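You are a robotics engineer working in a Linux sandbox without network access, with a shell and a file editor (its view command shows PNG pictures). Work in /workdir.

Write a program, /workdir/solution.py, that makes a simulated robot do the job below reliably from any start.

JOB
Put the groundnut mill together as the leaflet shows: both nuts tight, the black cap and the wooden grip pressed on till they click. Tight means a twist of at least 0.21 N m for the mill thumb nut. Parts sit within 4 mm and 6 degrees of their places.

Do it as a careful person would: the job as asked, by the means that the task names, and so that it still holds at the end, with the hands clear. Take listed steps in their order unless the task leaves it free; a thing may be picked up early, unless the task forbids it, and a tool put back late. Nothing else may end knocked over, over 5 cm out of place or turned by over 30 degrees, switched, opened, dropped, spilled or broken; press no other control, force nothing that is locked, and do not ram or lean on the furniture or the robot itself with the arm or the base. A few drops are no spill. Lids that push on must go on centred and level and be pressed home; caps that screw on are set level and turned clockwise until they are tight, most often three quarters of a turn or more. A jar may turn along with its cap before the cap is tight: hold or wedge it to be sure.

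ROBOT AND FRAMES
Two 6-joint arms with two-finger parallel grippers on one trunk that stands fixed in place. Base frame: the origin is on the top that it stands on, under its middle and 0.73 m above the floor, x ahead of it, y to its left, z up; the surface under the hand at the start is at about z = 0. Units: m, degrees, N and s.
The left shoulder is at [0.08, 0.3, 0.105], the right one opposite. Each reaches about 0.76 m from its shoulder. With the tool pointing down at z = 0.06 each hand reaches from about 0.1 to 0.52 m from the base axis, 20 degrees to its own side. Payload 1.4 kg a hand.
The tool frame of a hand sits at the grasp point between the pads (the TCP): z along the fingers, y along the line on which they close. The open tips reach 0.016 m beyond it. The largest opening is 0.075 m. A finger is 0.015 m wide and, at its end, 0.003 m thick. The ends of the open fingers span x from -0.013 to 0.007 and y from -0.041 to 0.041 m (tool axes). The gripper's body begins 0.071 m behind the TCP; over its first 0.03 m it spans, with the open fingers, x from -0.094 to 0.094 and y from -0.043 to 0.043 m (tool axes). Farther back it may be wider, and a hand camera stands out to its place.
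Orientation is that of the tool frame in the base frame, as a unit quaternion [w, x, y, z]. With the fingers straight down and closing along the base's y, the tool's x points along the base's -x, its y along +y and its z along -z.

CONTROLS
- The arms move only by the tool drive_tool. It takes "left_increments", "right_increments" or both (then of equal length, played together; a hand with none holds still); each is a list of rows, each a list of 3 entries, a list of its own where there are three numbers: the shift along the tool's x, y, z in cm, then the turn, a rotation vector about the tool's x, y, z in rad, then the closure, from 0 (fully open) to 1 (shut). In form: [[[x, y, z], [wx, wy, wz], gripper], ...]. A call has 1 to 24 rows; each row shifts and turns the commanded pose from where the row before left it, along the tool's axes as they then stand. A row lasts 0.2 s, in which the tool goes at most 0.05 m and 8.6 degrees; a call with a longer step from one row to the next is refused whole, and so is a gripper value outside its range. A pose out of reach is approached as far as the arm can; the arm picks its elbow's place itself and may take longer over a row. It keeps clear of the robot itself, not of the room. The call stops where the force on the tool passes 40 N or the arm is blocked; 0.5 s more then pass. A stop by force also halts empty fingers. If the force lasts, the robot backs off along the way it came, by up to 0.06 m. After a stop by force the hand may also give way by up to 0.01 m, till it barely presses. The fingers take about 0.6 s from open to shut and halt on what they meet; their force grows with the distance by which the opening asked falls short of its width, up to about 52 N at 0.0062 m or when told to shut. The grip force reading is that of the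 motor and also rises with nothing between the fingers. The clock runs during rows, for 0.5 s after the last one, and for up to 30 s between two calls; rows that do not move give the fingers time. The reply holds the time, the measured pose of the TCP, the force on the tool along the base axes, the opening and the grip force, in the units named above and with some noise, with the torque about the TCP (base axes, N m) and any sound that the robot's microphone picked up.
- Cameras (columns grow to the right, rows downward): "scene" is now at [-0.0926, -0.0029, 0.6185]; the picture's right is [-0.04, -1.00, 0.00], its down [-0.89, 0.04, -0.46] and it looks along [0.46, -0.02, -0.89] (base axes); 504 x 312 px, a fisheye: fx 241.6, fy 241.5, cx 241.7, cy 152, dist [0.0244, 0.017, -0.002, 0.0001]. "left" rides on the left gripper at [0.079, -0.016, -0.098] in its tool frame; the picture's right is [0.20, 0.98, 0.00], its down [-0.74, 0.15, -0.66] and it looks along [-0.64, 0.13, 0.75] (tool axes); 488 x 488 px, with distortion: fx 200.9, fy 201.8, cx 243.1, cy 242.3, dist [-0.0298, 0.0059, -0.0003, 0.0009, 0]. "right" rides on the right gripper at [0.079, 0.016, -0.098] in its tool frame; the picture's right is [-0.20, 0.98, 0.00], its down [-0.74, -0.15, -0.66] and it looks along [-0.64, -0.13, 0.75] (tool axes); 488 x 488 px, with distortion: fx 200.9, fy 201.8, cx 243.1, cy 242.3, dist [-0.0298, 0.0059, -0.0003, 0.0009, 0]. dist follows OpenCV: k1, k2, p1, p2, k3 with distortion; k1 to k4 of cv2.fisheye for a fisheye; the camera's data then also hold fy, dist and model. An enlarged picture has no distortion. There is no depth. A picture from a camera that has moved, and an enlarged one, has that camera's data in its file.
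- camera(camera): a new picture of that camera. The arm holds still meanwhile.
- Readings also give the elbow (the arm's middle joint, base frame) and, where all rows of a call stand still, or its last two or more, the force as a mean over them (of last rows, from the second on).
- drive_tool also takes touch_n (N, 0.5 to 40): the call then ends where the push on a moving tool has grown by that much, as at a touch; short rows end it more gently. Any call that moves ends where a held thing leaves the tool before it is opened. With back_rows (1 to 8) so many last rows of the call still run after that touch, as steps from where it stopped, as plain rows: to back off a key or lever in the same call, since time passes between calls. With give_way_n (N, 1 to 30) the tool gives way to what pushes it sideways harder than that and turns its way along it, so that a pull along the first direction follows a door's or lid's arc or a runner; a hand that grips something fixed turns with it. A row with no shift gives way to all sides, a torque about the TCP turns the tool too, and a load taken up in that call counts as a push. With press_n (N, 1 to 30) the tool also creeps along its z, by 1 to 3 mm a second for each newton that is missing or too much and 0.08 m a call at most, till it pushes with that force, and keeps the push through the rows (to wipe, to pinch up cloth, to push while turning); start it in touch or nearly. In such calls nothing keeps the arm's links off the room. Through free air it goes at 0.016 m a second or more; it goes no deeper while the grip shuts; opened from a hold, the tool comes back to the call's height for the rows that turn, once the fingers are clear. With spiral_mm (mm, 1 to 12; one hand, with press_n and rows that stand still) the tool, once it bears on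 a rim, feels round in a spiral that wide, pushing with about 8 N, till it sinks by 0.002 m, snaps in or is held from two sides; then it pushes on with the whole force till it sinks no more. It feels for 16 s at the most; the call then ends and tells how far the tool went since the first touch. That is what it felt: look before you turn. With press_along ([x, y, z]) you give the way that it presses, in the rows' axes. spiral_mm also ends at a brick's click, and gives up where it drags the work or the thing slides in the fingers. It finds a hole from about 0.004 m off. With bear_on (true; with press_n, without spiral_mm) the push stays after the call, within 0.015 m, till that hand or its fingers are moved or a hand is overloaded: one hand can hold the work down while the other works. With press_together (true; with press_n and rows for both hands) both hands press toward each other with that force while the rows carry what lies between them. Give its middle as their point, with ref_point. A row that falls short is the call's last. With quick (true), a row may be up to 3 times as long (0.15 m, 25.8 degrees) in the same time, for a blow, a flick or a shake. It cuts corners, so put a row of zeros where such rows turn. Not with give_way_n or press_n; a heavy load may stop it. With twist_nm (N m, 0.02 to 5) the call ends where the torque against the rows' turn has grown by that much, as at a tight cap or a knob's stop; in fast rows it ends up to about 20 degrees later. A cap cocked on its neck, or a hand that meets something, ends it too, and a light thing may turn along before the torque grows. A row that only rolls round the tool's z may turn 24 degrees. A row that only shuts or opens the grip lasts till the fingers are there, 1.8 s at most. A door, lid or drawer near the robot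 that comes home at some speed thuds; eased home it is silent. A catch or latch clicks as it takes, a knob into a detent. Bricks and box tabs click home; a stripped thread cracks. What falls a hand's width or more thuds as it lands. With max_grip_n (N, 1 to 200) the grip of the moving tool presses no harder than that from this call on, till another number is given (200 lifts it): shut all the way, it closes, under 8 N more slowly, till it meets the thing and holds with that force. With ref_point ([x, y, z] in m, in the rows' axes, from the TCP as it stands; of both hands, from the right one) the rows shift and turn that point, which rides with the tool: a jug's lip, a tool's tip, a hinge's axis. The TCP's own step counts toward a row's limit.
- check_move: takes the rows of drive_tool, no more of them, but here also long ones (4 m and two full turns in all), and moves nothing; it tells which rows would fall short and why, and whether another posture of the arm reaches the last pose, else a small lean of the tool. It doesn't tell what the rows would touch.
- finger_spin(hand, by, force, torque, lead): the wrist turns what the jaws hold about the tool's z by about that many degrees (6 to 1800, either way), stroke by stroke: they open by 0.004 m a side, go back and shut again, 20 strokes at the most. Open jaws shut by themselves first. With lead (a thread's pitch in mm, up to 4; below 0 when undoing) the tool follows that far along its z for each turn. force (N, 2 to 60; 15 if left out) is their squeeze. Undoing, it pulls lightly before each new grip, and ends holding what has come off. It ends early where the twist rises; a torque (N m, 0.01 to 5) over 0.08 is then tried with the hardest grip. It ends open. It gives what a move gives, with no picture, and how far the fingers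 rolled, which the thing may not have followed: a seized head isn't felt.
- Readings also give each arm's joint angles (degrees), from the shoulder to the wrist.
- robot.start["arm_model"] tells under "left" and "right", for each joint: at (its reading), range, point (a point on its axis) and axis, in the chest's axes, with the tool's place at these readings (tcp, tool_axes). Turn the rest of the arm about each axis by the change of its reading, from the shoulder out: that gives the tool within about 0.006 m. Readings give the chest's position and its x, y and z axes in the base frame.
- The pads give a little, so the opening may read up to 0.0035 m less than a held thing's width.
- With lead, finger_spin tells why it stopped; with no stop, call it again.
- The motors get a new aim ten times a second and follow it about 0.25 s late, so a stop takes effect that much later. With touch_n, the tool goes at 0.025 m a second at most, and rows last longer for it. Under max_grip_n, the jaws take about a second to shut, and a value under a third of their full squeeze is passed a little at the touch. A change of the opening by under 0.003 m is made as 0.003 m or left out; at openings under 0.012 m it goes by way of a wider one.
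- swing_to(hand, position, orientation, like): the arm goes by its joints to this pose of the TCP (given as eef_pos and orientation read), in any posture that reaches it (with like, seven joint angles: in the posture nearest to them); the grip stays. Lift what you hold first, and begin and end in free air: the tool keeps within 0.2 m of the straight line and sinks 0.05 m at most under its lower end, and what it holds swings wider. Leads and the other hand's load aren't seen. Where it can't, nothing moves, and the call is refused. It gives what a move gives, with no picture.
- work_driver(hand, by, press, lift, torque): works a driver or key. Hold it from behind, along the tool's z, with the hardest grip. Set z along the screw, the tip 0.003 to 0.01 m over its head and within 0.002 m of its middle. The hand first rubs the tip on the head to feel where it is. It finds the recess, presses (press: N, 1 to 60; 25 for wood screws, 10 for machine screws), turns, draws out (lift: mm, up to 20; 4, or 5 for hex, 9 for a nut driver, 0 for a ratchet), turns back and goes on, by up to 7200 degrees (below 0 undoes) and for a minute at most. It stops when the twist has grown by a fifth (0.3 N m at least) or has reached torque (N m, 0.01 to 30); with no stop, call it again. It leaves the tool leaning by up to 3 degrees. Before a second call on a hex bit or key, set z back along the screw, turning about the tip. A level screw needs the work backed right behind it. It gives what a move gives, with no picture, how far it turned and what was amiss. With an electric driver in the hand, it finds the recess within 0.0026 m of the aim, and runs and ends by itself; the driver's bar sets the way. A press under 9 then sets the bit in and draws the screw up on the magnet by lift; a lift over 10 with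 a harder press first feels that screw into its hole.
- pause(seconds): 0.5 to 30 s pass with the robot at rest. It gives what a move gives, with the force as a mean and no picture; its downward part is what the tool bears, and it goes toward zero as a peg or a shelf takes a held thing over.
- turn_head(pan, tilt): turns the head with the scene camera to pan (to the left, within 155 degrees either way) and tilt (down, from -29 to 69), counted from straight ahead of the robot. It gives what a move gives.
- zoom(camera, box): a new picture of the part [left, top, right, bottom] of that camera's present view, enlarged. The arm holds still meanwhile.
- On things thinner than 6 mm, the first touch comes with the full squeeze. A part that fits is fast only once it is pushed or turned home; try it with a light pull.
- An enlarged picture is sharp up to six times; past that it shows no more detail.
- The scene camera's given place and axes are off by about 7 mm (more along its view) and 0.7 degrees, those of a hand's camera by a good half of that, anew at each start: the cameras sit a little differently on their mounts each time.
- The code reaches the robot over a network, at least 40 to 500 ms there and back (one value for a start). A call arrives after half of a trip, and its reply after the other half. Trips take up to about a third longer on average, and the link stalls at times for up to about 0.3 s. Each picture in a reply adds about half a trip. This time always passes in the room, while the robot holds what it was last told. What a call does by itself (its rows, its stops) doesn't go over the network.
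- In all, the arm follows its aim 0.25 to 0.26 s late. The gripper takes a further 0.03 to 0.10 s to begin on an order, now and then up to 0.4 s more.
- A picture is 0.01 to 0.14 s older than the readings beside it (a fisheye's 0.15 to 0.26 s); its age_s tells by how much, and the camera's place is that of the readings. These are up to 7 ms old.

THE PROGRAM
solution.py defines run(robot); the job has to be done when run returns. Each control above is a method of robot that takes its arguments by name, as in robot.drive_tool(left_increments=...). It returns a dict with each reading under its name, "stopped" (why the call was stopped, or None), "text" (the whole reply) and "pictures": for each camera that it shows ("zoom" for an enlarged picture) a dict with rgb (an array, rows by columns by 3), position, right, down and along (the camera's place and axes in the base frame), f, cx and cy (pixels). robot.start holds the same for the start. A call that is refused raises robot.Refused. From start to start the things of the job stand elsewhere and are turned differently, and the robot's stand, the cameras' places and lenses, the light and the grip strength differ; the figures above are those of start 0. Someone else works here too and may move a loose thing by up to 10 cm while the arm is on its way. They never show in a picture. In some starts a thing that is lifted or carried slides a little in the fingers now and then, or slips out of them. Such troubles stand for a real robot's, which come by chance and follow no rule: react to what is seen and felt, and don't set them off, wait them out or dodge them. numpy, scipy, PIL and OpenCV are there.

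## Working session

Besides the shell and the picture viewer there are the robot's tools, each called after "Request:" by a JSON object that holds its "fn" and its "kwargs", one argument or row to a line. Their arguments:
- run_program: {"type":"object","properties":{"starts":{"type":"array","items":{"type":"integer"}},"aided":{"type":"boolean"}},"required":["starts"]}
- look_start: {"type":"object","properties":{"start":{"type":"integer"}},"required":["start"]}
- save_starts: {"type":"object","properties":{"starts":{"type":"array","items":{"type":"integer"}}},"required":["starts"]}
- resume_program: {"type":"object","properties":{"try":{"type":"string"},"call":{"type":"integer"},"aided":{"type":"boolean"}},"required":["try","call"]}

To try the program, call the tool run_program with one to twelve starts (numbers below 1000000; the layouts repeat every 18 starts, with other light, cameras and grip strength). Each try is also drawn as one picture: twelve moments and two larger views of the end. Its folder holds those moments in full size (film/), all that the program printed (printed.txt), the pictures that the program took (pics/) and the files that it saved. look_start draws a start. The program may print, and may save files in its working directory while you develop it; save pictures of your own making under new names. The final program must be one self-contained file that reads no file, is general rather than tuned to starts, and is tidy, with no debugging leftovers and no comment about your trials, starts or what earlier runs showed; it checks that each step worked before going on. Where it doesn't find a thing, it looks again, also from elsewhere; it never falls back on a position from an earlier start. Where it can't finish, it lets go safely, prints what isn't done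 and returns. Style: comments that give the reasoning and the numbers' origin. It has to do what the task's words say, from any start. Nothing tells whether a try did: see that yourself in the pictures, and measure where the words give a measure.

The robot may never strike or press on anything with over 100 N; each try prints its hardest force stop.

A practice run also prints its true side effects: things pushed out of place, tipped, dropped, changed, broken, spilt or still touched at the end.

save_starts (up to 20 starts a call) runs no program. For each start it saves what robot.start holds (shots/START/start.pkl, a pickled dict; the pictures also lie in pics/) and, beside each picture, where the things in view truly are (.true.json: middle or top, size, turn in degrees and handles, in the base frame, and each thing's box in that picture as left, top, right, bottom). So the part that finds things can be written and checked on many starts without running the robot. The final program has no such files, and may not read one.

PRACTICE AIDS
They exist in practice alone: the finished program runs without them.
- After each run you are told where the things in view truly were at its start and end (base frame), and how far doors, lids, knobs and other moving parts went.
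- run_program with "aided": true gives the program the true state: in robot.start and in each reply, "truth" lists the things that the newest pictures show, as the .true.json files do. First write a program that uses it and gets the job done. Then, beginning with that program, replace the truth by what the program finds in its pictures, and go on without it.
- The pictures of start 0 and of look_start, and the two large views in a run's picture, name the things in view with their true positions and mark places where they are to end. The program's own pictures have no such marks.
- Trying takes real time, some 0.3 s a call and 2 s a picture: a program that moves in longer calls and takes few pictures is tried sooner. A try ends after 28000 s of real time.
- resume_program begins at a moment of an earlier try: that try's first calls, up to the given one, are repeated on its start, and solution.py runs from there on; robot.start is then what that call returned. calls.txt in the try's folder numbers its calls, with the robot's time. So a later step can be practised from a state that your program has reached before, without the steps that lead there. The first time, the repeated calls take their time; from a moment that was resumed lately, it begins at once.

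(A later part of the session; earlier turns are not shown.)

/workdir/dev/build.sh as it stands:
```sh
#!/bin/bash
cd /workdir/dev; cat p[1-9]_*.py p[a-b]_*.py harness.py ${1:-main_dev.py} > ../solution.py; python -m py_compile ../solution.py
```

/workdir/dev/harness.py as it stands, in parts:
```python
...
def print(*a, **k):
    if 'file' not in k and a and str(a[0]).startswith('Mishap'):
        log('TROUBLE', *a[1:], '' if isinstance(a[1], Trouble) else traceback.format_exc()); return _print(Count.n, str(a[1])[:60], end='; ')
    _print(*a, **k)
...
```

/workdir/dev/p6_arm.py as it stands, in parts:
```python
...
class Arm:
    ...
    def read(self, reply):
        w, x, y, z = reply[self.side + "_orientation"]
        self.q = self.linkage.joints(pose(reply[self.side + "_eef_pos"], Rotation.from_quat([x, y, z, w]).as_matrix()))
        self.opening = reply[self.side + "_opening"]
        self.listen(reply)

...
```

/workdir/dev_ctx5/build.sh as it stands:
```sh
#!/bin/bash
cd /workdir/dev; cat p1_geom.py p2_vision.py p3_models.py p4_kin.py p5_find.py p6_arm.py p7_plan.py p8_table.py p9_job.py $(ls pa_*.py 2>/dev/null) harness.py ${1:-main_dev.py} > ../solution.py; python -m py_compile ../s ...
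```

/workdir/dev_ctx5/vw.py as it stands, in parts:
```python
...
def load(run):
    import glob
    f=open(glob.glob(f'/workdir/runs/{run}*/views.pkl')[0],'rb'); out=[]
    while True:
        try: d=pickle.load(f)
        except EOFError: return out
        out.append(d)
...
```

View /tmp/m.png

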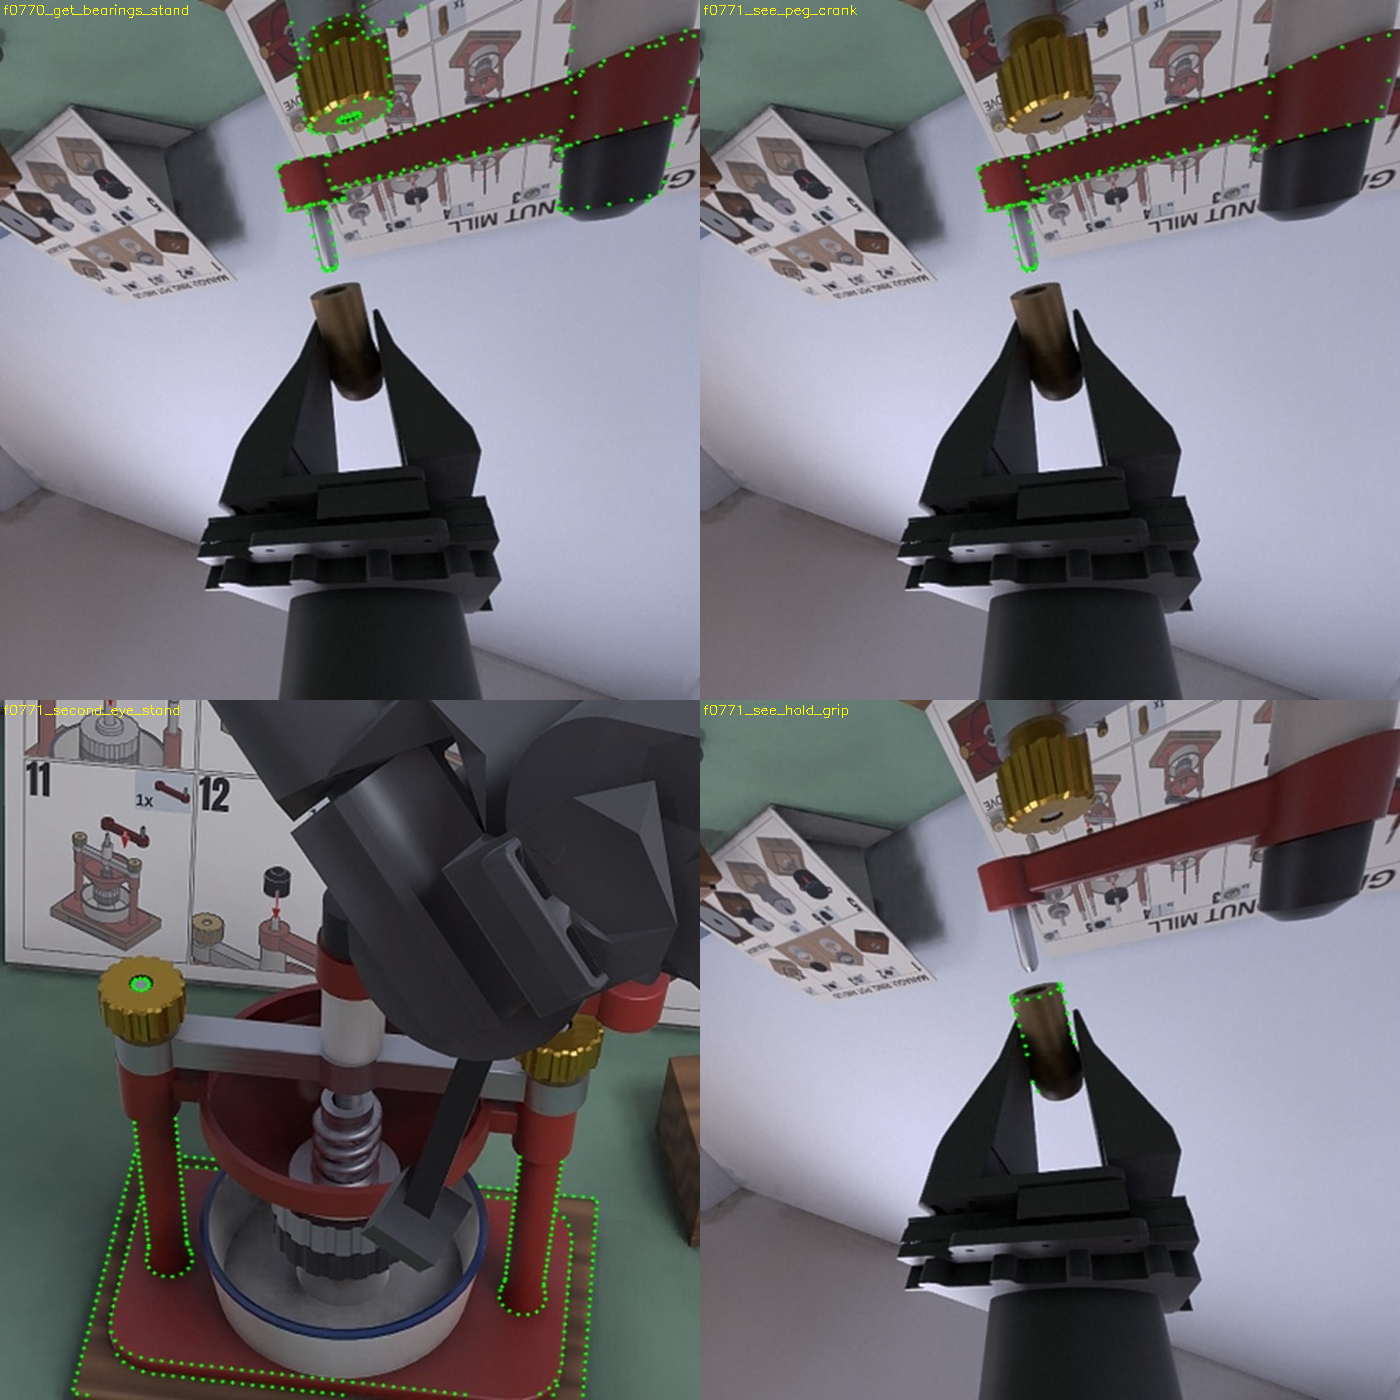

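```bash
cd /workdir/runs; for d in 03[7-9]_* 04[01]_*; do [ -f $d/log.txt ] || continue; echo "== $d"; awk '/=== TAKE grip/{p=1} p' $d/log.txt | grep -E "TAKE grip|OBS grip|PEG|TROUBLE|HANDLE|pop" | awk '/TAKE/{n=0} {n++; if(n<7 || /TROUBLE/) print}' | sed 's/  */ /g' | cut -c1-135 | grep -E "TAKE|OBS|TROUBLE|PEG" | head -7; done 2>/dev/null | head -120
```

```text
== 037_start0
== 037_start12
== 037_start13
== 037_start6
== 038_start18
[634] === TAKE grip right merit 0.46 at [ 614.13 -282.73 13.37] head -6 tilt 29 -> head 160 tilt 58 pt [ 0. 0. 20.] twist 0 skew 20 SEA
[652] OBS grip [ 2.75 -93.88 242.27] lean [ 0.97 -1.35] yaw 159.6 TRUE [358, -74, 270] yaw 139 tilt 2
[657] PEG [-0.42 -0.53 -2.41]
[657] OBS grip [ -1.21 -93.21 237.96] lean [-0.36 -0.99] yaw 159.8 TRUE [354, -73, 263] yaw 139 tilt 1
[662] PEG [-0.19 -0.92 -3.08]
[662] OBS grip [ -1.1 -93.46 234.24] lean [0.34 0.51] yaw 159.8 TRUE [354, -73, 258] yaw 139 tilt 1
== 038_start19
[633] === TAKE grip right merit 0.75 at [ 348.94 -190.19 13.38] head 0 tilt 3 -> head 10 tilt 90 pt [ 0. 0. 20.] twist 0 skew 0 SEAT
[650] OBS grip [ 1.92 -96.59 246.22] lean [-0.28 0.75] yaw 8.8 TRUE [358, -77, 276] yaw -172 tilt 1
[655] PEG [-3.83 -0.68 -3.25]
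[655] OBS grip [ 3.87 -93.8 238.28] lean [-0.48 -0.17] yaw 9.3 TRUE [357, -75, 265] yaw -171 tilt 1
[659] PEG [-3.71 -0.66 -3.22]
[659] OBS grip [ -0.44 -92.52 233.92] lean [0.95 0.16] yaw 11.3 TRUE [353, -74, 260] yaw -169 tilt 1
== 038_start24
[647] === TAKE grip left merit 0.61 at [ 110.71 -106.11 13.37] head -101 tilt 21 -> head -160 tilt 66 pt [ 0. 0. 20.] twist 0 skew 0 SE
[661] OBS grip [ -2.05 -96.72 243.31] lean [ 0.79 -0.2 ] yaw -160.2 TRUE [404, -26, 270] yaw 178 tilt 1
[663] PEG [ 2.46 -0.35 -3.28]
[663] OBS grip [ -2.73 -93.83 237.87] lean [ 0.43 -0. ] yaw -159.9 TRUE [405, -23, 261] yaw 178 tilt 1
[668] PEG [ 2.29 -0.34 -3.01]
[668] OBS grip [ 0.98 -93.91 234.09] lean [ 0.24 -0.16] yaw -159.6 TRUE [409, -23, 257] yaw 178 tilt 0
== 038_start25
== 038_start27
[677] === TAKE grip right merit 0.74 at [ 276.13 -180.52 13.38] head 12 tilt 5 -> head -0 tilt 82 pt [ 0. 0. 20.] twist 0 skew 0 SEAT
[696] OBS grip [ -1.12 -92.71 245.53] lean [-0.37 0.81] yaw -1.2 TRUE [357, -74, 274] yaw 180 tilt 0
[701] PEG [ 6.4 -0.75 -3.22]
[701] OBS grip [ -6.65 -92.46 239.77] lean [-0.93 -0.97] yaw 0.6 TRUE [358, -75, 266] yaw -179 tilt 2
[706] PEG [ 6.09 -1.03 -3.31]
[706] OBS grip [ 0.27 -94.07 236.17] lean [-0.13 0.05] yaw -0.3 TRUE [365, -76, 262] yaw -180 tilt 1
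== 038_start29
[666] === TAKE grip right merit 0.77 at [240.77 -36.63 13.38] head 160 tilt 29 -> head -21 tilt 58 pt [ 0. 0. 20.] twist 0 skew 0 SEAT
[687] TROUBLE the grip has slipped out of the fingers 
[700] === TAKE grip right merit 0.81 at [243.42 -32.86 13.37] head 168 tilt 29 -> head -21 tilt 58 pt [ 0. 0. 20.] twist 0 skew 0 SEAT
[724] OBS grip [ -4.68 -87.17 248.06] lean [ 0.49 -0.94] yaw -11.7 TRUE [406, -71, 276] yaw -166 tilt 2
[732] PEG [ 3.99 -2.36 -5.17]
[732] OBS grip [ -2.71 -92.55 239.63] lean [-0.42 -1.02] yaw -8.3 TRUE [411, -77, 263] yaw -165 tilt 2
[736] PEG [ 3.18 -2.06 -4.57]
== 038_start30
[958] === TAKE grip right merit 0.41 at [ 251.75 -219.48 13.37] head 11 tilt 16 -> head -80 tilt 74 pt [ 0. 0. 20.] twist 0 skew 0 SEAT
[974] OBS grip [ 8.58 -97.7 237.62] lean [0.23 0.35] yaw -79.1 TRUE [410, -22, 265] yaw -136 tilt 0
[979] PEG [ 1.74 -1.21 -2.9 ]
[979] OBS grip [ -1.88 -91.78 238.99] lean [-0.05 -0.31] yaw -80.4 TRUE [401, -18, 263] yaw -138 tilt 0
[983] PEG [ 1.8 -1.05 -2.7 ]
[983] OBS grip [ -0.38 -92.69 234.61] lean [-0.45 0.03] yaw -79.7 TRUE [402, -18, 259] yaw -137 tilt 1
== 038_start31
[649] === TAKE grip left merit 0.73 at [265.7 -91.56 13.36] head -99 tilt 11 -> head -21 tilt 98 pt [ 0. 0. 20.] twist 0 skew 0 SEAT
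[668] OBS grip [ -3.49 -90.72 249.31] lean [-1.89 0.59] yaw -19.6 TRUE [403, 28, 278] yaw 160 tilt 1
[673] PEG [ 4.03 -0.71 -2.28]
[673] OBS grip [ -4.57 -90.56 236.37] lean [ 0.2 -0.57] yaw -20.2 TRUE [407, 28, 263] yaw 160 tilt 2
[677] PEG [ 3.49 -0.57 -2.28]
[677] OBS grip [ -1.57 -92.94 234.35] lean [-0.23 0.42] yaw -19.4 TRUE [409, 26, 260] yaw 161 tilt 2
== 038_start32
== 038_start35
== 039_start30
== 040_start29
[666] === TAKE grip right merit 0.75 at [240.77 -36.63 13.38] head 160 tilt 29 -> head -21 tilt 58 pt [ 0. 0. 20.] twist 0 skew 0 SEAT
[691] OBS grip [ -0.44 -93.6 248.54] lean [-1.03 -0.07] yaw 29.1 TRUE [408, -73, 276] yaw -140 tilt 1
[697] PEG [ 1.67 -1.53 -3.53] TRUE [406, 19, 124] yaw -90 tilt 1
[697] OBS grip [ -0.24 -92.54 237.14] lean [0.45 0.38] yaw 29.3 TRUE [410, -74, 262] yaw -140 tilt 2
[702] PEG [ 1.72 -1.54 -3.49] TRUE [406, 19, 124] yaw -90 tilt 1
[702] OBS grip [ -0.79 -94.26 234.11] lean [0.56 0.82] yaw 29.9 TRUE [409, -76, 259] yaw -139 tilt 2
== 041_start21
[680] === TAKE grip right merit 0.64 at [ 495.56 -197.46 13.36] head 81 tilt 19 -> head 60 tilt 106 pt [ 0. 0. 20.] twist 0 skew 0 SEAT
[698] OBS grip [ -3.07 -96.82 247.12] lean [-3.3 0.57] yaw 61.3 TRUE [403, 24, 278] yaw -119 tilt 1
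[704] PEG [-0.29 -1.33 -4.38] TRUE [405, 119, 124] yaw 30 tilt 1
[704] OBS grip [ 4.18 -91.3 243.17] lean [ 0.79 -0.91] yaw 60.4 TRUE [410, 27, 268] yaw -120 tilt 3
[708] PEG [ 0.03 -1.43 -4.2 ] TRUE [405, 119, 124] yaw 30 tilt 1
[708] OBS grip [ 1.5 -93.85 234.26] lean [0.76 0.74] yaw 60.7 TRUE [406, 25, 260] yaw -120 tilt 2
== 041_start26
[808] === TAKE grip right merit 0.55 at [ 507.05 -228.61 13.39] head 67 tilt 21 -> head 160 tilt 66 pt [ 0. 0. 20.] twist 0 skew 0 SEAT
[827] OBS grip [ -0.45 -87.66 244.47] lean [-0.86 -0.15] yaw 159.2 TRUE [406, -20, 272] yaw 159 tilt 1
[831] PEG [-1.34 0.07 -2.35] TRUE [405, 70, 124] yaw -91 tilt 1
[831] OBS grip [ -0.7 -93.46 237.79] lean [-0.47 -0.36] yaw 159.6 TRUE [405, -25, 262] yaw 160 tilt 1
[836] PEG [-1.43 -0.07 -2.66] TRUE [405, 70, 124] yaw -91 tilt 1
[836] OBS grip [ -0.77 -95.34 235.12] lean [-0.21 -0.13] yaw 159.8 TRUE [405, -27, 259] yaw 160 tilt 1
== 041_start28
[694] === TAKE grip right merit 0.44 at [ 81.38 115.57 13.37] head 96 tilt 17 -> head 29 tilt 98 pt [ 0. 0. 20.] twist 0 skew 18 SEAT
[711] OBS grip [ 4.36 -93.69 248.33] lean [-3.13 1.37] yaw 19.8 TRUE [409, 175, 278] yaw 153 tilt 1
[716] PEG [ 2.87 0.17 -2.93] TRUE [405, 270, 124] yaw 30 tilt 1
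[716] OBS grip [ -4.02 -93.72 236.86] lean [ 1.93 -0.44] yaw 19.3 TRUE [405, 175, 264] yaw 152 tilt 2
[722] PEG [ 2.79 -0.02 -2.95] TRUE [405, 270, 124] yaw 30 tilt 1
[722] OBS grip [ -0.24 -92.96 235.01] lean [ 0.65 -0.97] yaw 20.1 TRUE [407, 176, 261] yaw 153 tilt 0
== 041_start34
[918] === TAKE grip left merit 0.66 at [265.56 -7.79 13.37] head -70 tilt 3 -> head -31 tilt 90 pt [ 0. 0. 20.] twist 0 skew 0 SEAT
[937] OBS grip [ -3.51 -89.26 243.18] lean [-2.38 -5.29] yaw -31.3 TRUE [411, 200, 272] yaw 147 tilt 6
[944] PEG [ 0.29 -1.8 -4.28] TRUE [426, 291, 124] yaw 23 tilt 1
[944] OBS grip [ 1.26 -92.45 239.46] lean [ 1.33 -0.65] yaw -31.1 TRUE [414, 199, 265] yaw 148 tilt 0
[948] PEG [ 3.74 -1.86 -3.06] TRUE [426, 291, 124] yaw 23 tilt 1
[948] OBS grip [ -7.99 -93.62 232.73] lean [-2.99 0.68] yaw -26.9 TRUE [411, 197, 259] yaw 149 tilt 1
[1108] TROUBLE a pose is out of the right arm's reach 
== 041_start36
[700] === TAKE grip right merit 0.63 at [ 602.32 -273.08 13.35] head -25 tilt 30 -> head 159 tilt 58 pt [ 0. 0. 20.] twist 0 skew 0 SEA
[717] OBS grip [ 2.87 -92.5 245.24] lean [ 0.48 -1.18] yaw 159.5 TRUE [360, -73, 272] yaw 179 tilt 1
[723] PEG [-0.23 -0.93 -3.1 ] TRUE [354, 20, 124] yaw 91 tilt 1
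[723] OBS grip [ 0.78 -92.7 238.62] lean [-0.52 0.57] yaw 160.2 TRUE [356, -73, 262] yaw 180 tilt 1
[728] PEG [ 1.96 -2.36 -4.14] TRUE [354, 20, 124] yaw 91 tilt 1
[728] OBS grip [ -2.1 -92.82 235.7 ] lean [2.25 0.09] yaw 158.6 TRUE [355, -75, 258] yaw 178 tilt 1
== 041_start43
[697] === TAKE grip right merit 0.73 at [ 346.21 -191.02 13.37] head 36 tilt 5 -> head -11 tilt 82 pt [ 0. 0. 20.] twist 0 skew 0 SEAT
[716] TROUBLE the right arm was stopped on its way: stopped in row 5 (right hand): the held thing left the tool 
[728] === TAKE grip right merit 0.82 at [ 336.81 -201.58 13.37] head 15 tilt 5 -> head 19 tilt 82 pt [ 0. 0. 20.] twist 0 skew 0 SEAT
[747] OBS grip [ -5.2 -96.04 245.85] lean [-2.28 1.17] yaw 30.8 TRUE [402, -25, 276] yaw -89 tilt 1
[751] PEG [-2.24 -1.65 -3.59] TRUE [405, 70, 124] yaw -93 tilt 0
[751] OBS grip [ 3.36 -92.24 240.3 ] lean [-1.35 -1.37] yaw 28.9 TRUE [408, -24, 266] yaw -91 tilt 1
[756] PEG [-2.54 -1.83 -3.5 ] TRUE [405, 70, 124] yaw -93 tilt 0
== 041_start47
[727] === TAKE grip right merit 0.82 at [230.05 -27.06 13.37] head 160 tilt 29 -> head 30 tilt 58 pt [ 0. 0. 20.] twist 0 skew 0 SEAT
[753] TROUBLE the grip has slipped out of the fingers 
[769] === TAKE grip right merit 0.33 at [523.43 -71.98 13.36] head 31 tilt 24 -> head 20 tilt 106 pt [ 0. 0. 20.] twist 0 skew 18 SEAT
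[784] OBS grip [ 0.96 -94.35 247.92] lean [-2.01 0.79] yaw 31.0 TRUE [410, -76, 279] yaw -127 tilt 1
[788] PEG [-1.2 -0.3 -3.39] TRUE [406, 19, 124] yaw -95 tilt 1
[788] OBS grip [ 0.94 -93.25 237.85] lean [ 0.18 -1.7 ] yaw 29.7 TRUE [410, -76, 265] yaw -128 tilt 3
[791] PEG [-1.25 -0.67 -3.48] TRUE [406, 19, 124] yaw -95 tilt 1
== 041_start48
[726] === TAKE grip right merit 0.84 at [274.43 -34.29 13.37] head 150 tilt 29 -> head 30 tilt 58 pt [ 0. 0. 20.] twist 0 skew 0 SEAT
[750] OBS grip [ 0.73 -98.28 252.36] lean [-0.48 0.13] yaw 49.5 TRUE [408, -26, 281] yaw -122 tilt 1
```

```bash
cd /workdir/dev; cat p9_plan.py; cat vw.py
```

```text
# ----------------------------------------------------------------------------
# Choosing the arm and the grasp with which to move a part.
# ----------------------------------------------------------------------------
class Move:
    """A part goes from `source` to `target` (its poses, each spun about its own axis to
    suit the grasp): onto its seat, which it enters turned by `twist`, or onto the table."""

    def __init__(self, merit, arm, grasp, source, target, twist=0.0, seat=None):
        self.merit, self.arm, self.grasp = merit, arm, grasp
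        self.source, self.target, self.twist, self.seat = source, target, twist, seat

    def at(self, height, twist=0.0):
        """The part's pose over its target."""
        return shifted(self.target @ upright((0, 0, 0), twist), (height - self.target[2, 3]) * UP)


def approach(name, grasp, T):
    """The offset from which the hand goes straight to its grasp on a part at T."""
    tool = T @ grasp.tool
    if name == "spindle" and T[2, 2] > 0.9:
        return -0.045 * tool[:3, 2]
    if name == "hopper":
        return 0.045 * T[:3, :3] @ grasp.up
    near = carry(T, KINDS[name].skin)
    near = near[np.linalg.norm((near - tool[:3, 3])[:, :2], axis=1) < 0.03]
    return UP * (near[:, 2].max() - tool[2, 3] + 0.035)


ENOUGH = 0.08  # the least merit with which a move is tried


def best_pair(picks, puts, grasps):
    """The grasp that serves best at both ends of a move, and its merit (None if none serves)."""
    both = np.minimum(picks, puts)
    merits = np.where(both > ENOUGH, both - [g.cost for g in grasps], -np.inf)
    i = int(np.argmax(merits + 0.2 * (picks + puts)))
    return i, merits[i] if both[i] > ENOUGH else None


class Planner(Table):
    def __init__(self, robot):
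        super().__init__(robot)
        self.mishaps = []  # (arm, tool pose) wherever taking, seating or turning a part has failed

    @contextlib.contextmanager
    def noting_mishap(self, arm, tool):
        try:
            yield
        except Trouble:
            self.mishaps.append((arm, tool))
            raise

    def wary(self, arm, tools, merits):
        """Marks down the merits of tool poses close to those that have failed; three failures rule one out."""
        for failed, T in self.mishaps:
            near = ((np.linalg.norm(tools[..., :3, 3] - T[:3, 3], axis=-1) < 0.02)
                    & (np.sum(tools[..., :3, :3] * T[:3, :3], (-2, -1)) > 1 + 2 * np.cos(14 * DEG)))
            merits = np.where(near & (failed is arm), 0.6 * np.minimum(merits, 0.3), merits)
        return merits

    def pick_merits(self, space, arm, name, T, grasps):
        """For each grasp, how well the arm can take the part from T, and in which spin."""
        spun, lying = alike(KINDS[name], T), T[2, 2] < 0.9 and name != "hopper"
        tools = spun[None] @ np.array([g.start for g in grasps])[:, None]
        ways = np.zeros(tools.shape[:2] + (4, 3))
        for i, grasp in enumerate(grasps):
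            way = T[:3, :3].T @ approach(name, grasp, T)
            ways[i] = np.array([0, 0.6, 1.3, 0])[:, None] * (T[:3, :3] @ way if lying else (spun[:, :3, :3] @ way)[:, None])
        ways[..., 3, 2] = 0.058
        tools = np.repeat(tools[:, :, None], 4, 2)
        tools[..., :3, 3] += ways
        merits = space.merit(arm, tools, [g.gap for g in grasps]).min(2)
        # Of equally good ways, the one with the wrist straightest; the closing line level.
        q = np.nan_to_num(arm.joints(tools[:, :, 0]))
        merits = merits - 0.1 * np.abs(q[..., 5]) - lying * np.abs(tools[:, :, 0, 2, 1]) * (merits > 0) * merits
        merits = self.wary(arm, tools[:, :, 0], merits)
        return merits.max(1), spun[merits.argmax(1)]

    def seat_merits(self, space, arm, seat, grasps):
        """For each grasp, how well the arm can bring it to its seat,
        in which spin, and with which twist."""
        spun = alike(KINDS[seat.name], self.stand @ seat.place)
        heights = np.linspace(seat.top + 12 * MM, seat.release + 4 * MM, 4) - seat.height
        twists, astray = np.zeros(1), np.zeros(len(spun))
        if seat.name == "bridge":  # above the studs it is free to turn on the spindle
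            twists = np.array([0, -15, 15, -30, 30]) * DEG
        if seat.name == "crank":  # it goes on in any of the hexagon's six ways, and is turned to its place later
            hexagon_yaw = yaw_of(self.fitted[SPINDLE].T) if len(self.fitted) > SPINDLE else 0.0
            astray = wrap(hexagon_yaw - yaw_of(spun[0]) + np.arange(6) * 60 * DEG)
            spun = np.array([spun[0] @ upright((0, 0, 0), a) for a in astray])
        kept = (1, 0.7, 0, 0)  # the twist is taken out on the way from the spindle's tip to the studs
        ways = np.array([[[shifted(T @ upright((0, 0, 0), twist * share), z * UP) for z, share in zip(heights, kept)]
                          for twist in twists] for T in spun])
        paths = ways @ np.array([g.tool for g in grasps])[:, None, None, None]
        roll = np.nan_to_num(arm.joints(paths[..., -1, :, :]))[..., 5]
        merits = space.merit(arm, paths, [g.width + 8 * MM for g in grasps]).min(-1)
        merits -= 0.1 * np.abs(roll) + 0.2 * np.abs(twists) + 0.15 * np.abs(astray)[:, None]
        merits = self.wary(arm, paths[..., 0, :, :], merits)
        spin, twist = np.divmod(merits.reshape(len(grasps), -1).argmax(1), len(twists))
        return merits.max((1, 2)), spun[spin], twists[twist]

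    def space_at(self, arm, part, step):
        """The free space as it will be when the given step begins."""
        earlier = SEATS[len(self.fitted):step]
        return self.space(arm, [part] + [p for seat in earlier for p in self.named(seat.name)],
                          [Part(seat.name, self.stand @ seat.place) for seat in earlier])

    def seat_ways(self, part, step):
        """For each arm: the space at that step, the grasps with which it can seat the part, and how."""
        # With a hand nearer level, the camera would not see the peg. The grip leaves no choice.
        grasps, ways = np.array([g for g in grasps_for(part) if g.tool[2, 2] < -0.5 or part.name == "grip"]), []
        for arm in self.arms:
            space = self.space_at(arm, part, step)
            merits, targets, twists = self.seat_merits(space, arm, SEATS[step], grasps)
            able = merits > ENOUGH
            if able.any():
                ways.append((arm, space, grasps[able], merits[able], targets[able], twists[able]))
        return ways

    def direct_move(self, part, T, step, ways):
        """The best way to take a part from T straight to its seat, or None."""
        moves = []
        for arm, space, grasps, puts, targets, twists in ways:
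            picks, sources = self.pick_merits(space, arm, part.name, T, grasps)
            i, merit = best_pair(picks, puts, grasps)
            if merit is not None:
                moves.append(Move(merit, arm, grasps[i], sources[i], targets[i], twists[i], SEATS[step]))
        return max(moves, key=lambda move: move.merit, default=None)

    def free_spots(self, part, rest):
        """Poses on clear table in the head's sight, those in easy reach of both arms first."""
        spots = grid((0.14, -0.28), (0.5, min(self.left_edge - 0.08, 0.4)), 0.03)
        things = np.vstack([carry(self.stand, STAND_SKIN), self.clutter]
                           + [carry(p.T, p.kind.skin) for p in self.loose if p is not part])
        room = cKDTree(things * [1, 1, 0]).query(spots)[0] - np.linalg.norm(
            (carry(rest, part.kind.corners) - carry(rest, part.kind.middle))[:, :2], axis=1).max() * (
            {"crank": 0.6, "bridge": 0.6, "spindle": 0.3}.get(part.name, 1))
        eye = self.head.eye[:3, 3]
        seen = np.isinf(first_hit(self.scene(part), eye, unit(spots - eye)))
        worth = np.minimum(room, 0.05) - 0.1 * np.linalg.norm(spots - [0.3, 0, 0], axis=1)
        chosen = []
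        for spot in spots[np.argsort(-worth)][((room > 0.012) & seen)[np.argsort(-worth)]]:
            if all(length(spot - other) > 0.05 for other in chosen):
                chosen.append(spot)
        period = part.kind.period if rest[2, 2] ** 2 > 0.9 else 2 * np.pi
        rest, tree = shifted(rest, -carry(rest, part.kind.middle) * [1, 1, 0]), cKDTree(things * [1, 1, 0])
        poses = [upright(spot, yaw) @ rest for spot in chosen for yaw in np.arange(0, period + 1e-6, 30 * DEG)]
        return [T for T in poses if tree.query(carry(T, part.kind.skin) * [1, 1, 0])[0].min() > 0.012]

    def staging_move(self, part, rests, onward=lambda T: 1.0):
        """The best way to set a part down in one of some rests, or None. `onward`
        tells the merit with which it can go on from a pose, or None if it cannot."""
        grasps, starts, best = np.array(grasps_for(part)), [], None
        for arm in self.arms:
            space = self.space(arm, [part])
            picks, sources = self.pick_merits(space, arm, part.name, part.T, grasps)
            able = np.argsort(-picks + [g.cost for g in grasps])[:min(np.sum(picks > ENOUGH), 40)]
            if len(able):
                starts.append((arm, space, grasps[able], picks[able], sources[able]))
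        for tried, T in enumerate(T for rest in rests for T in self.free_spots(part, rest)):
            if not starts or best and best.merit > 0.9 - 0.01 * tried:
                break
            later = onward(T)
            for arm, space, some, picks, sources in starts * (later is not None):
                puts, targets = self.pick_merits(space, arm, part.name, T, [g.as_held(inverse(g.tool)) for g in some])
                i, merit = best_pair(picks, puts, some)
                if merit is not None:
                    merit = min(merit, later) + 0.2 * (merit + later)
                    if best is None or merit > best.merit:
                        best = Move(merit, arm, some[i], sources[i], targets[i])
        return best

    def detour(self, part, step, ways):
        """The best way to set a part down where it can go on to its seat from, or None.
        A toppled part may have to be turned on its side for that, or round on it."""
        return self.staging_move(part, rests_of(part.name)[part.name == "spindle":1 + part.toppled],
                                 lambda T: getattr(self.direct_move(part, T, step, ways), "merit", None))

    def choose_move(self, part, step):
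        ways = self.seat_ways(part, step)
        direct = self.direct_move(part, part.T, step, ways)
        if direct and (direct.merit > 0.3 or part.staged):
            return direct
        staging = part.staged < 6 and self.detour(part, step, ways)
        if part.toppled and part.staged < 6 and not direct:
            # It takes more moves yet: first it comes onto its side, or at least into easy reach.
            # Close over the table a hand can swing through only 80 degrees; the part tips the last 10.
            for rest in [on_table(part.name, pose(axes=spins(1, 100 * DEG)))] * bool(part.T[2, 2] < -0.9) + [part.T]:
                staging = staging or self.staging_move(part, [rest])
        if staging and (direct is None or staging.merit > direct.merit + 0.35):
            return staging
        if direct is None:
            if self.daring > 0.25:  # it may have been seen wrongly
                self.forget(part)
            self.daring = min(self.daring + 0.15, 0.3)
            raise Trouble(f"no arm can bring the {part.name} from where it lies")
        return direct

    def best_pick(self, part, step):
        """The best way to take hold of a part where it is, when the given step begins."""
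        grasps, moves = grasps_for(part), []
        for arm in self.arms:
            picks, sources = self.pick_merits(self.space_at(arm, part, step), arm, part.name, part.T, grasps)
            i = best_pair(picks, picks, grasps)[0]
            moves.append(Move(picks[i], arm, grasps[i], sources[i], sources[i]))
        return max(moves, key=lambda move: move.merit)

    def early_move(self):
        """A part that the growing mill would put out of reach, and a move that fetches it now (else None)."""
        for step in range(len(self.fitted) + 1, len(SEATS)):
            for part in self.named(SEATS[step].name):
                part.reach = part.reach or self.best_pick(part, step).merit
                if part.reach < 0.25 and self.best_pick(part, 0).merit > max(part.reach, ENOUGH) + 0.05:
                    move = self.detour(part, step, self.seat_ways(part, step))
                    if move:
                        return part, move
        return None
exec(open('/workdir/dev/off.py').read())
def load(run):
    import glob
    f=open(glob.glob(f'/workdir/runs/{run}*/views.pkl')[0],'rb'); out=[]
    while True:
        try: d=pickle.load(f)
        except EOFError: return out
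        out.append(d)
def mk(d):
    rgb=cv2.imdecode(d['png'],1); E=d['eye']
    return View(dict(rgb=rgb,f=d['focal'][0],fy=d['focal'][1],cx=d['centre'][0],cy=d['centre'][1],right=E[:3,0],down=E[:3,1],along=E[:3,2],position=E[:3,3]))
def oth(d,drop=()):
    return [((KINDS[n].solids if n in KINDS else STAND) if isinstance(n,str) else hand_solids(n),X) for n,X in d['others'] if n not in drop]
```

```bash
cd /workdir/dev; cat p6_arm.py; cat > t89.py <<'E'
exec(open('vw.py').read())
D=load('042_start53')
for d in D:
    if d['n'] in (771,) : print(d['who'],d['name'],[t for t in d['truth'] if t['name'] in ('mill crank','crank grip')])
E
./build.sh main_x.py; python t89.py
```

```text
# ----------------------------------------------------------------------------
# Driving an arm accurately in spite of its soft, sticky joints.
# ----------------------------------------------------------------------------
WIDEST = 0.075


class Trouble(Exception):
    """A step did not work out; the message says what was seen or felt."""


class Arm:
    """Poses given to and got from an Arm are true ones. Pictures supply what the motors'
    readings lack: the joints' `offsets`, and for the rest a turn (`bias`) and a shift (`drift`)."""

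    # A joint follows only once its aim is this far beyond it (measured in small steps).
    PLAY = np.array([0.05, 0.1, 0.1, 0.75, 0.6, 0.7]) * DEG
    SAG = np.array([0.4, 1, 1, 2, 1.2, 1.2]) * DEG  # in free air no joint trails its aim by more
    STIFFNESS = np.array([200, 240, 190, 11, 11, 10])  # N m a radian, measured while pressing

    def __init__(self, robot, side, sounds):
        self.robot, self.side, self.sounds = robot, side, sounds
        self.linkage = Linkage(robot.start["arm_model"][side], np.array(robot.start["chest position"]))
        self.offsets, self.bias, self.drift, self.sightings = np.zeros(6), np.eye(4), np.zeros(3), []
        self.read(robot.start)
        self.aim, self.gap = self.q.copy(), WIDEST
        self.lean = np.zeros(6)  # how much of its play each joint has taken up, -1 to 1
        self.lens = View(robot.start["pictures"][side])
        self.given_mount = inverse(self.linkage.tool(self.q)) @ self.lens.eye
        self.mount = self.given_mount
        self.at_mill = None  # the tool's true pose and the joints when the mill was last seen

    def read(self, reply):
        w, x, y, z = reply[self.side + "_orientation"]
        self.q = self.linkage.joints(pose(reply[self.side + "_eef_pos"], Rotation.from_quat([x, y, z, w]).as_matrix()))
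        self.opening = reply[self.side + "_opening"]
        self.listen(reply)

    def listen(self, reply):
        heard = reply["text"].partition("heard:")[2].partition("\n")[0]
        self.sounds += heard.replace(",", " ").split()

    @property
    def tool(self):
        return self.tools(self.q)

    def tools(self, q):
        T = self.linkage.tool(q + self.offsets) @ self.bias
        T[..., :3, 3] += self.drift
        return T

    def joints(self, T):
        T = np.array(T)
        T[..., :3, 3] -= self.drift
        return self.linkage.joints(T @ inverse(self.bias)) - self.offsets

    def is_at(self, T, q=None):
        """Takes note that the tool truly is at T, with the joints as they are or at q."""
        reading = self.linkage.tool((self.q if q is None else q) + self.offsets)
        self.bias, self.drift = pose(axes=reading[:3, :3].T @ T[:3, :3]), T[:3, 3] - reading[:3, 3]

    def learn(self, shift, angle):
        """Keeps the tool's present pose as a sighting, good to a shift and an angle, and fits
        the joints' offsets to all sightings. That carries what was seen over to other postures."""
        T = self.tool
        self.sightings = [s for s in self.sightings if np.abs(s[0] - self.q).max() > 6 * DEG]
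        self.sightings.append((self.q, T, np.repeat([shift, angle], 3)))
        q, seen, errors = (np.array(column) for column in zip(*self.sightings))
        # Big joints are found up to a degree off, the wrist's up to 6; the arm's foot some millimetres.
        likely = np.r_[np.array([0.7, 0.7, 0.7, 3, 3, 4]) * DEG, [6 * MM] * 3]

        def misses(x):
            tools = self.linkage.tool(q + x[:6])
            turns = Rotation.from_matrix(seen[:, :3, :3] @ tools[:, :3, :3].transpose(0, 2, 1)).as_rotvec()
            return np.r_[(np.c_[(seen - tools)[:, :3, 3] - x[6:], turns] / errors).ravel(), x / likely]
        self.offsets = least_squares(misses, np.r_[self.offsets, 0, 0, 0], x_scale=likely, loss="soft_l1").x[:6]
        self.is_at(T)

    def hand(self):
        """The hand as an entry of a scene: it hides things from its camera."""
        return hand_solids(self.opening), self.tool

    def look(self, points):
        """An enlarged picture of the given points from the hand's camera."""
        self.lens.eye = self.tool @ self.mount
        reply = self.robot.zoom(camera=self.side, box=self.lens.box_around(points))
        view = View(reply["pictures"]["zoom"])
        self.listen(reply)
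        # The wrist creeps on after a move; the picture tells where it has got to.
        self.q = self.linkage.joints(view.eye @ inverse(self.given_mount))
        view.eye = self.tool @ self.mount
        return view

    def find_mount(self):
        """Places the camera on the hand by the two open fingertips, which must
        show dark against a plain ground. Their corners lie at `tips`."""
        tips = np.array([[6.5, side * (self.opening / MM / 2 + 1.3), 15.5] for side in (-1, 1)]) * MM
        view = self.look(carry(self.tool, np.vstack([tips + [0, side * 0.022, 0] for side in (-1, 1)])))
        view.eye = self.given_mount
        grey = view.rgb.mean(2)
        dark = np.argwhere(grey < 0.55 * np.median(grey))[:, ::-1]
        seen = []
        for pixel in view.project(tips):
            near = dark[np.linalg.norm(dark - pixel, axis=1) < 0.1 * view.focal[0]]
            if len(near) < 50:
                raise Trouble(f"the {self.side} fingertips do not show")
            seen.append(near[near[:, 1] < near[:, 1].min() + 4].mean(0))
        offset = least_squares(lambda by: (view.project(tips + by * MM) - seen).ravel(), np.zeros(3)).x
        self.mount = shifted(self.given_mount, -offset * MM)

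    def send(self, aims, gap=None, **how):
        """Plays joint aims as rows of drive_tool. A change of the fingers' gap comes
        first, in a row of its own. Returns why it stopped, or None."""
        gap = self.gap if gap is None else float(np.clip(gap, 0, WIDEST))
        rows, last = [], self.aim
        for aim in [self.aim] * (gap != self.gap) + list(aims):
            whole = inverse(self.linkage.tool(last)) @ self.linkage.tool(aim)
            # A row may go 50 mm and 8.6 degrees at most.
            count = int(max(length(whole[:3, 3]) / 0.044, length(turn_of(whole)) / (7.5 * DEG))) + 1
            between = np.linspace(last, aim, count + 1)
            for a, b in zip(between, between[1:]):
                step = inverse(self.linkage.tool(a)) @ self.linkage.tool(b)
                rows.append((b, [(step[:3, 3] * 100).tolist(), turn_of(step).tolist(), 1 - gap / WIDEST]))
            last = aim
        for first in range(0, len(rows), 24):
            some, sag = rows[first:first + 24], self.aim - self.q
            reply = self.robot.drive_tool(**{self.side + "_increments": [row for _, row in some]}, **how)
            self.read(reply)
            self.gap = gap
            for aim, _ in some:
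                self.lean = np.clip(self.lean + (aim - self.aim) / self.PLAY / 2, -1, 1)
                self.aim = aim
            if reply["stopped"] or "commanded pose is now the measured" in reply["text"]:
                self.aim, self.lean = self.q.copy(), np.zeros(6)
                return (reply["stopped"] or "it fell short").partition(";")[0]
            if "out of reach" in reply["text"]:
                self.aim = self.q + sag
                return "it was out of reach"
        return None

    @property
    def sag(self):
        """How far the joints' load holds them back from their aims."""
        return self.aim - self.q - self.lean * self.PLAY

    def follow(self, path, gap=None, sag=None, **how):
        """Takes the joints along a path, aiming ahead of each by its sag and its play."""
        sag = self.sag if sag is None else sag
        aims, lean = [], self.lean
        for before, q in zip([self.q, *path], path):
            # The play is crossed gradually, or the readings' scatter would make it hunt.
            lean = np.clip(lean + (q - before) / (0.3 * DEG), -1, 1)
            aims.append(q + sag + lean * self.PLAY)
        stopped = self.send(aims + aims[-1:], gap, **how)
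        if not stopped:
            self.lean = lean
        return stopped

    def through(self, poses, **how):
        path = self.joints(poses)
        if np.min(self.linkage.slack(path)) < -1 * DEG:
            raise Trouble("a move would leave the arm's reach")
        return self.follow(path, **how)

    def line(self, goal, speed=0.05, **how):
        """Moves the tool straight to a pose, at `speed` in m/s."""
        start = self.tool
        far = max(length(goal[:3, 3] - start[:3, 3]), 0.15 * length(turn_of(inverse(start) @ goal)))
        count = int(far / (0.2 * speed)) + 1
        return self.through([blend(start, goal, (n + 1) / count) for n in range(count)], **how)

    def withdraw(self, by):
        """Shifts the tool straight by a vector, as far as the arm reaches."""
        path = self.joints([shifted(self.tool, share * by) for share in np.linspace(0, 1, int(length(by) / 0.01) + 2)[1:]])
        path = path[:np.argmin(np.r_[self.linkage.slack(path), -1] > 0)]
        return self.follow(path) if len(path) else None

    def slopes(self, point):
        """How a point of the tool (tool axes) moves with each joint, 3 x 6."""
        return np.array([carry(T, point) - carry(self.tool, point) for T in self.tools(self.q + np.eye(6) * 1e-4)]).T / 1e-4

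    def nudge(self, point, by, rows=1, force=0.0, **how):
        """Shifts a point of the tool by the three big joints alone. They have hardly any play, so
        this is the exact way to go a few millimetres. `force` (N) is added to the point's downward
        push: each joint is aimed ahead by as much as its share will bend it, or the soft wrist
        would turn the push aside."""
        slopes = self.slopes(point)
        step = np.r_[np.linalg.solve(slopes[:, :3], by), 0, 0, 0] - force * slopes[2] / self.STIFFNESS
        aims = [np.clip(self.aim + step * min(n / rows, 1), self.linkage.low, self.linkage.high) for n in range(1, rows + 2)]
        return self.send(aims, **how)

    def settle(self, goal, point=(0, 0, 0), within=0.9 * MM):
        """Brings the tool to a pose, above all its `point` (tool axes)."""
        for attempt in range(4):
            if np.abs(self.aim - self.q)[3:5].max() > 4.5 * DEG:  # some 5 N bend the wrist so; more would shove the mill
                self.send([self.q + np.clip(self.aim - self.q, -self.SAG, self.SAG)])
                raise Trouble(f"the {self.side} hand has caught on something")
            miss = carry(goal, point) - carry(self.tool, point)
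            if attempt < 2 and (length(turn_of(inverse(goal) @ self.tool)) > 0.9 * DEG or length(miss) > 5 * MM):
                stopped = self.line(goal)
            elif length(miss) > within:
                stopped = self.nudge(point, miss * (1 if length(miss) > 2 * MM else 0.7))
            else:
                return
            if stopped:
                raise Trouble(f"the {self.side} hand was stopped: {stopped}")

    def set_gap(self, gap, **how):
        return self.send([], gap, **how)
second_eye stand [{'name': 'mill crank', 'centre': [0.407, 0.023, 0.209], 'size': [0.118, 0.024, 0.041], 'yaw': -90.0, 'tilt': 3, 'foot_top_z': [0.186, 0.232]}, {'name': 'crank grip', 'centre': [0.409, -0.026, 0.264], 'size': [0.029, 0.029, 0.056], 'yaw': 171.0, 'tilt': 1, 'foot_top_z': [0.236, 0.292]}]
see_hold grip [{'name': 'mill crank', 'centre': [0.407, 0.023, 0.209], 'size': [0.118, 0.024, 0.041], 'yaw': -90.0, 'tilt': 3, 'foot_top_z': [0.186, 0.232]}, {'name': 'crank grip', 'centre': [0.409, -0.026, 0.264], 'size': [0.029, 0.029, 0.056], 'yaw': 171.0, 'tilt': 1, 'foot_top_z': [0.236, 0.292]}]
see_peg crank [{'name': 'mill crank', 'centre': [0.407, 0.023, 0.209], 'size': [0.118, 0.024, 0.041], 'yaw': -90.0, 'tilt': 3, 'foot_top_z': [0.186, 0.232]}, {'name': 'crank grip', 'centre': [0.409, -0.026, 0.264], 'size': [0.029, 0.029, 0.056], 'yaw': 171.0, 'tilt': 1, 'foot_top_z': [0.236, 0.292]}]
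see_peg crank [{'name': 'mill crank', 'centre': [0.407, 0.023, 0.209], 'size': [0.118, 0.024, 0.041], 'yaw': -90.0, 'tilt': 3, 'foot_top_z': [0.186, 0.232]}, {'name': 'crank grip', 'centre': [0.409, -0.026, 0.264], 'size': [0.029, 0.029, 0.056], 'yaw': 171.0, 'tilt': 1, 'foot_top_z': [0.236, 0.292]}]
```

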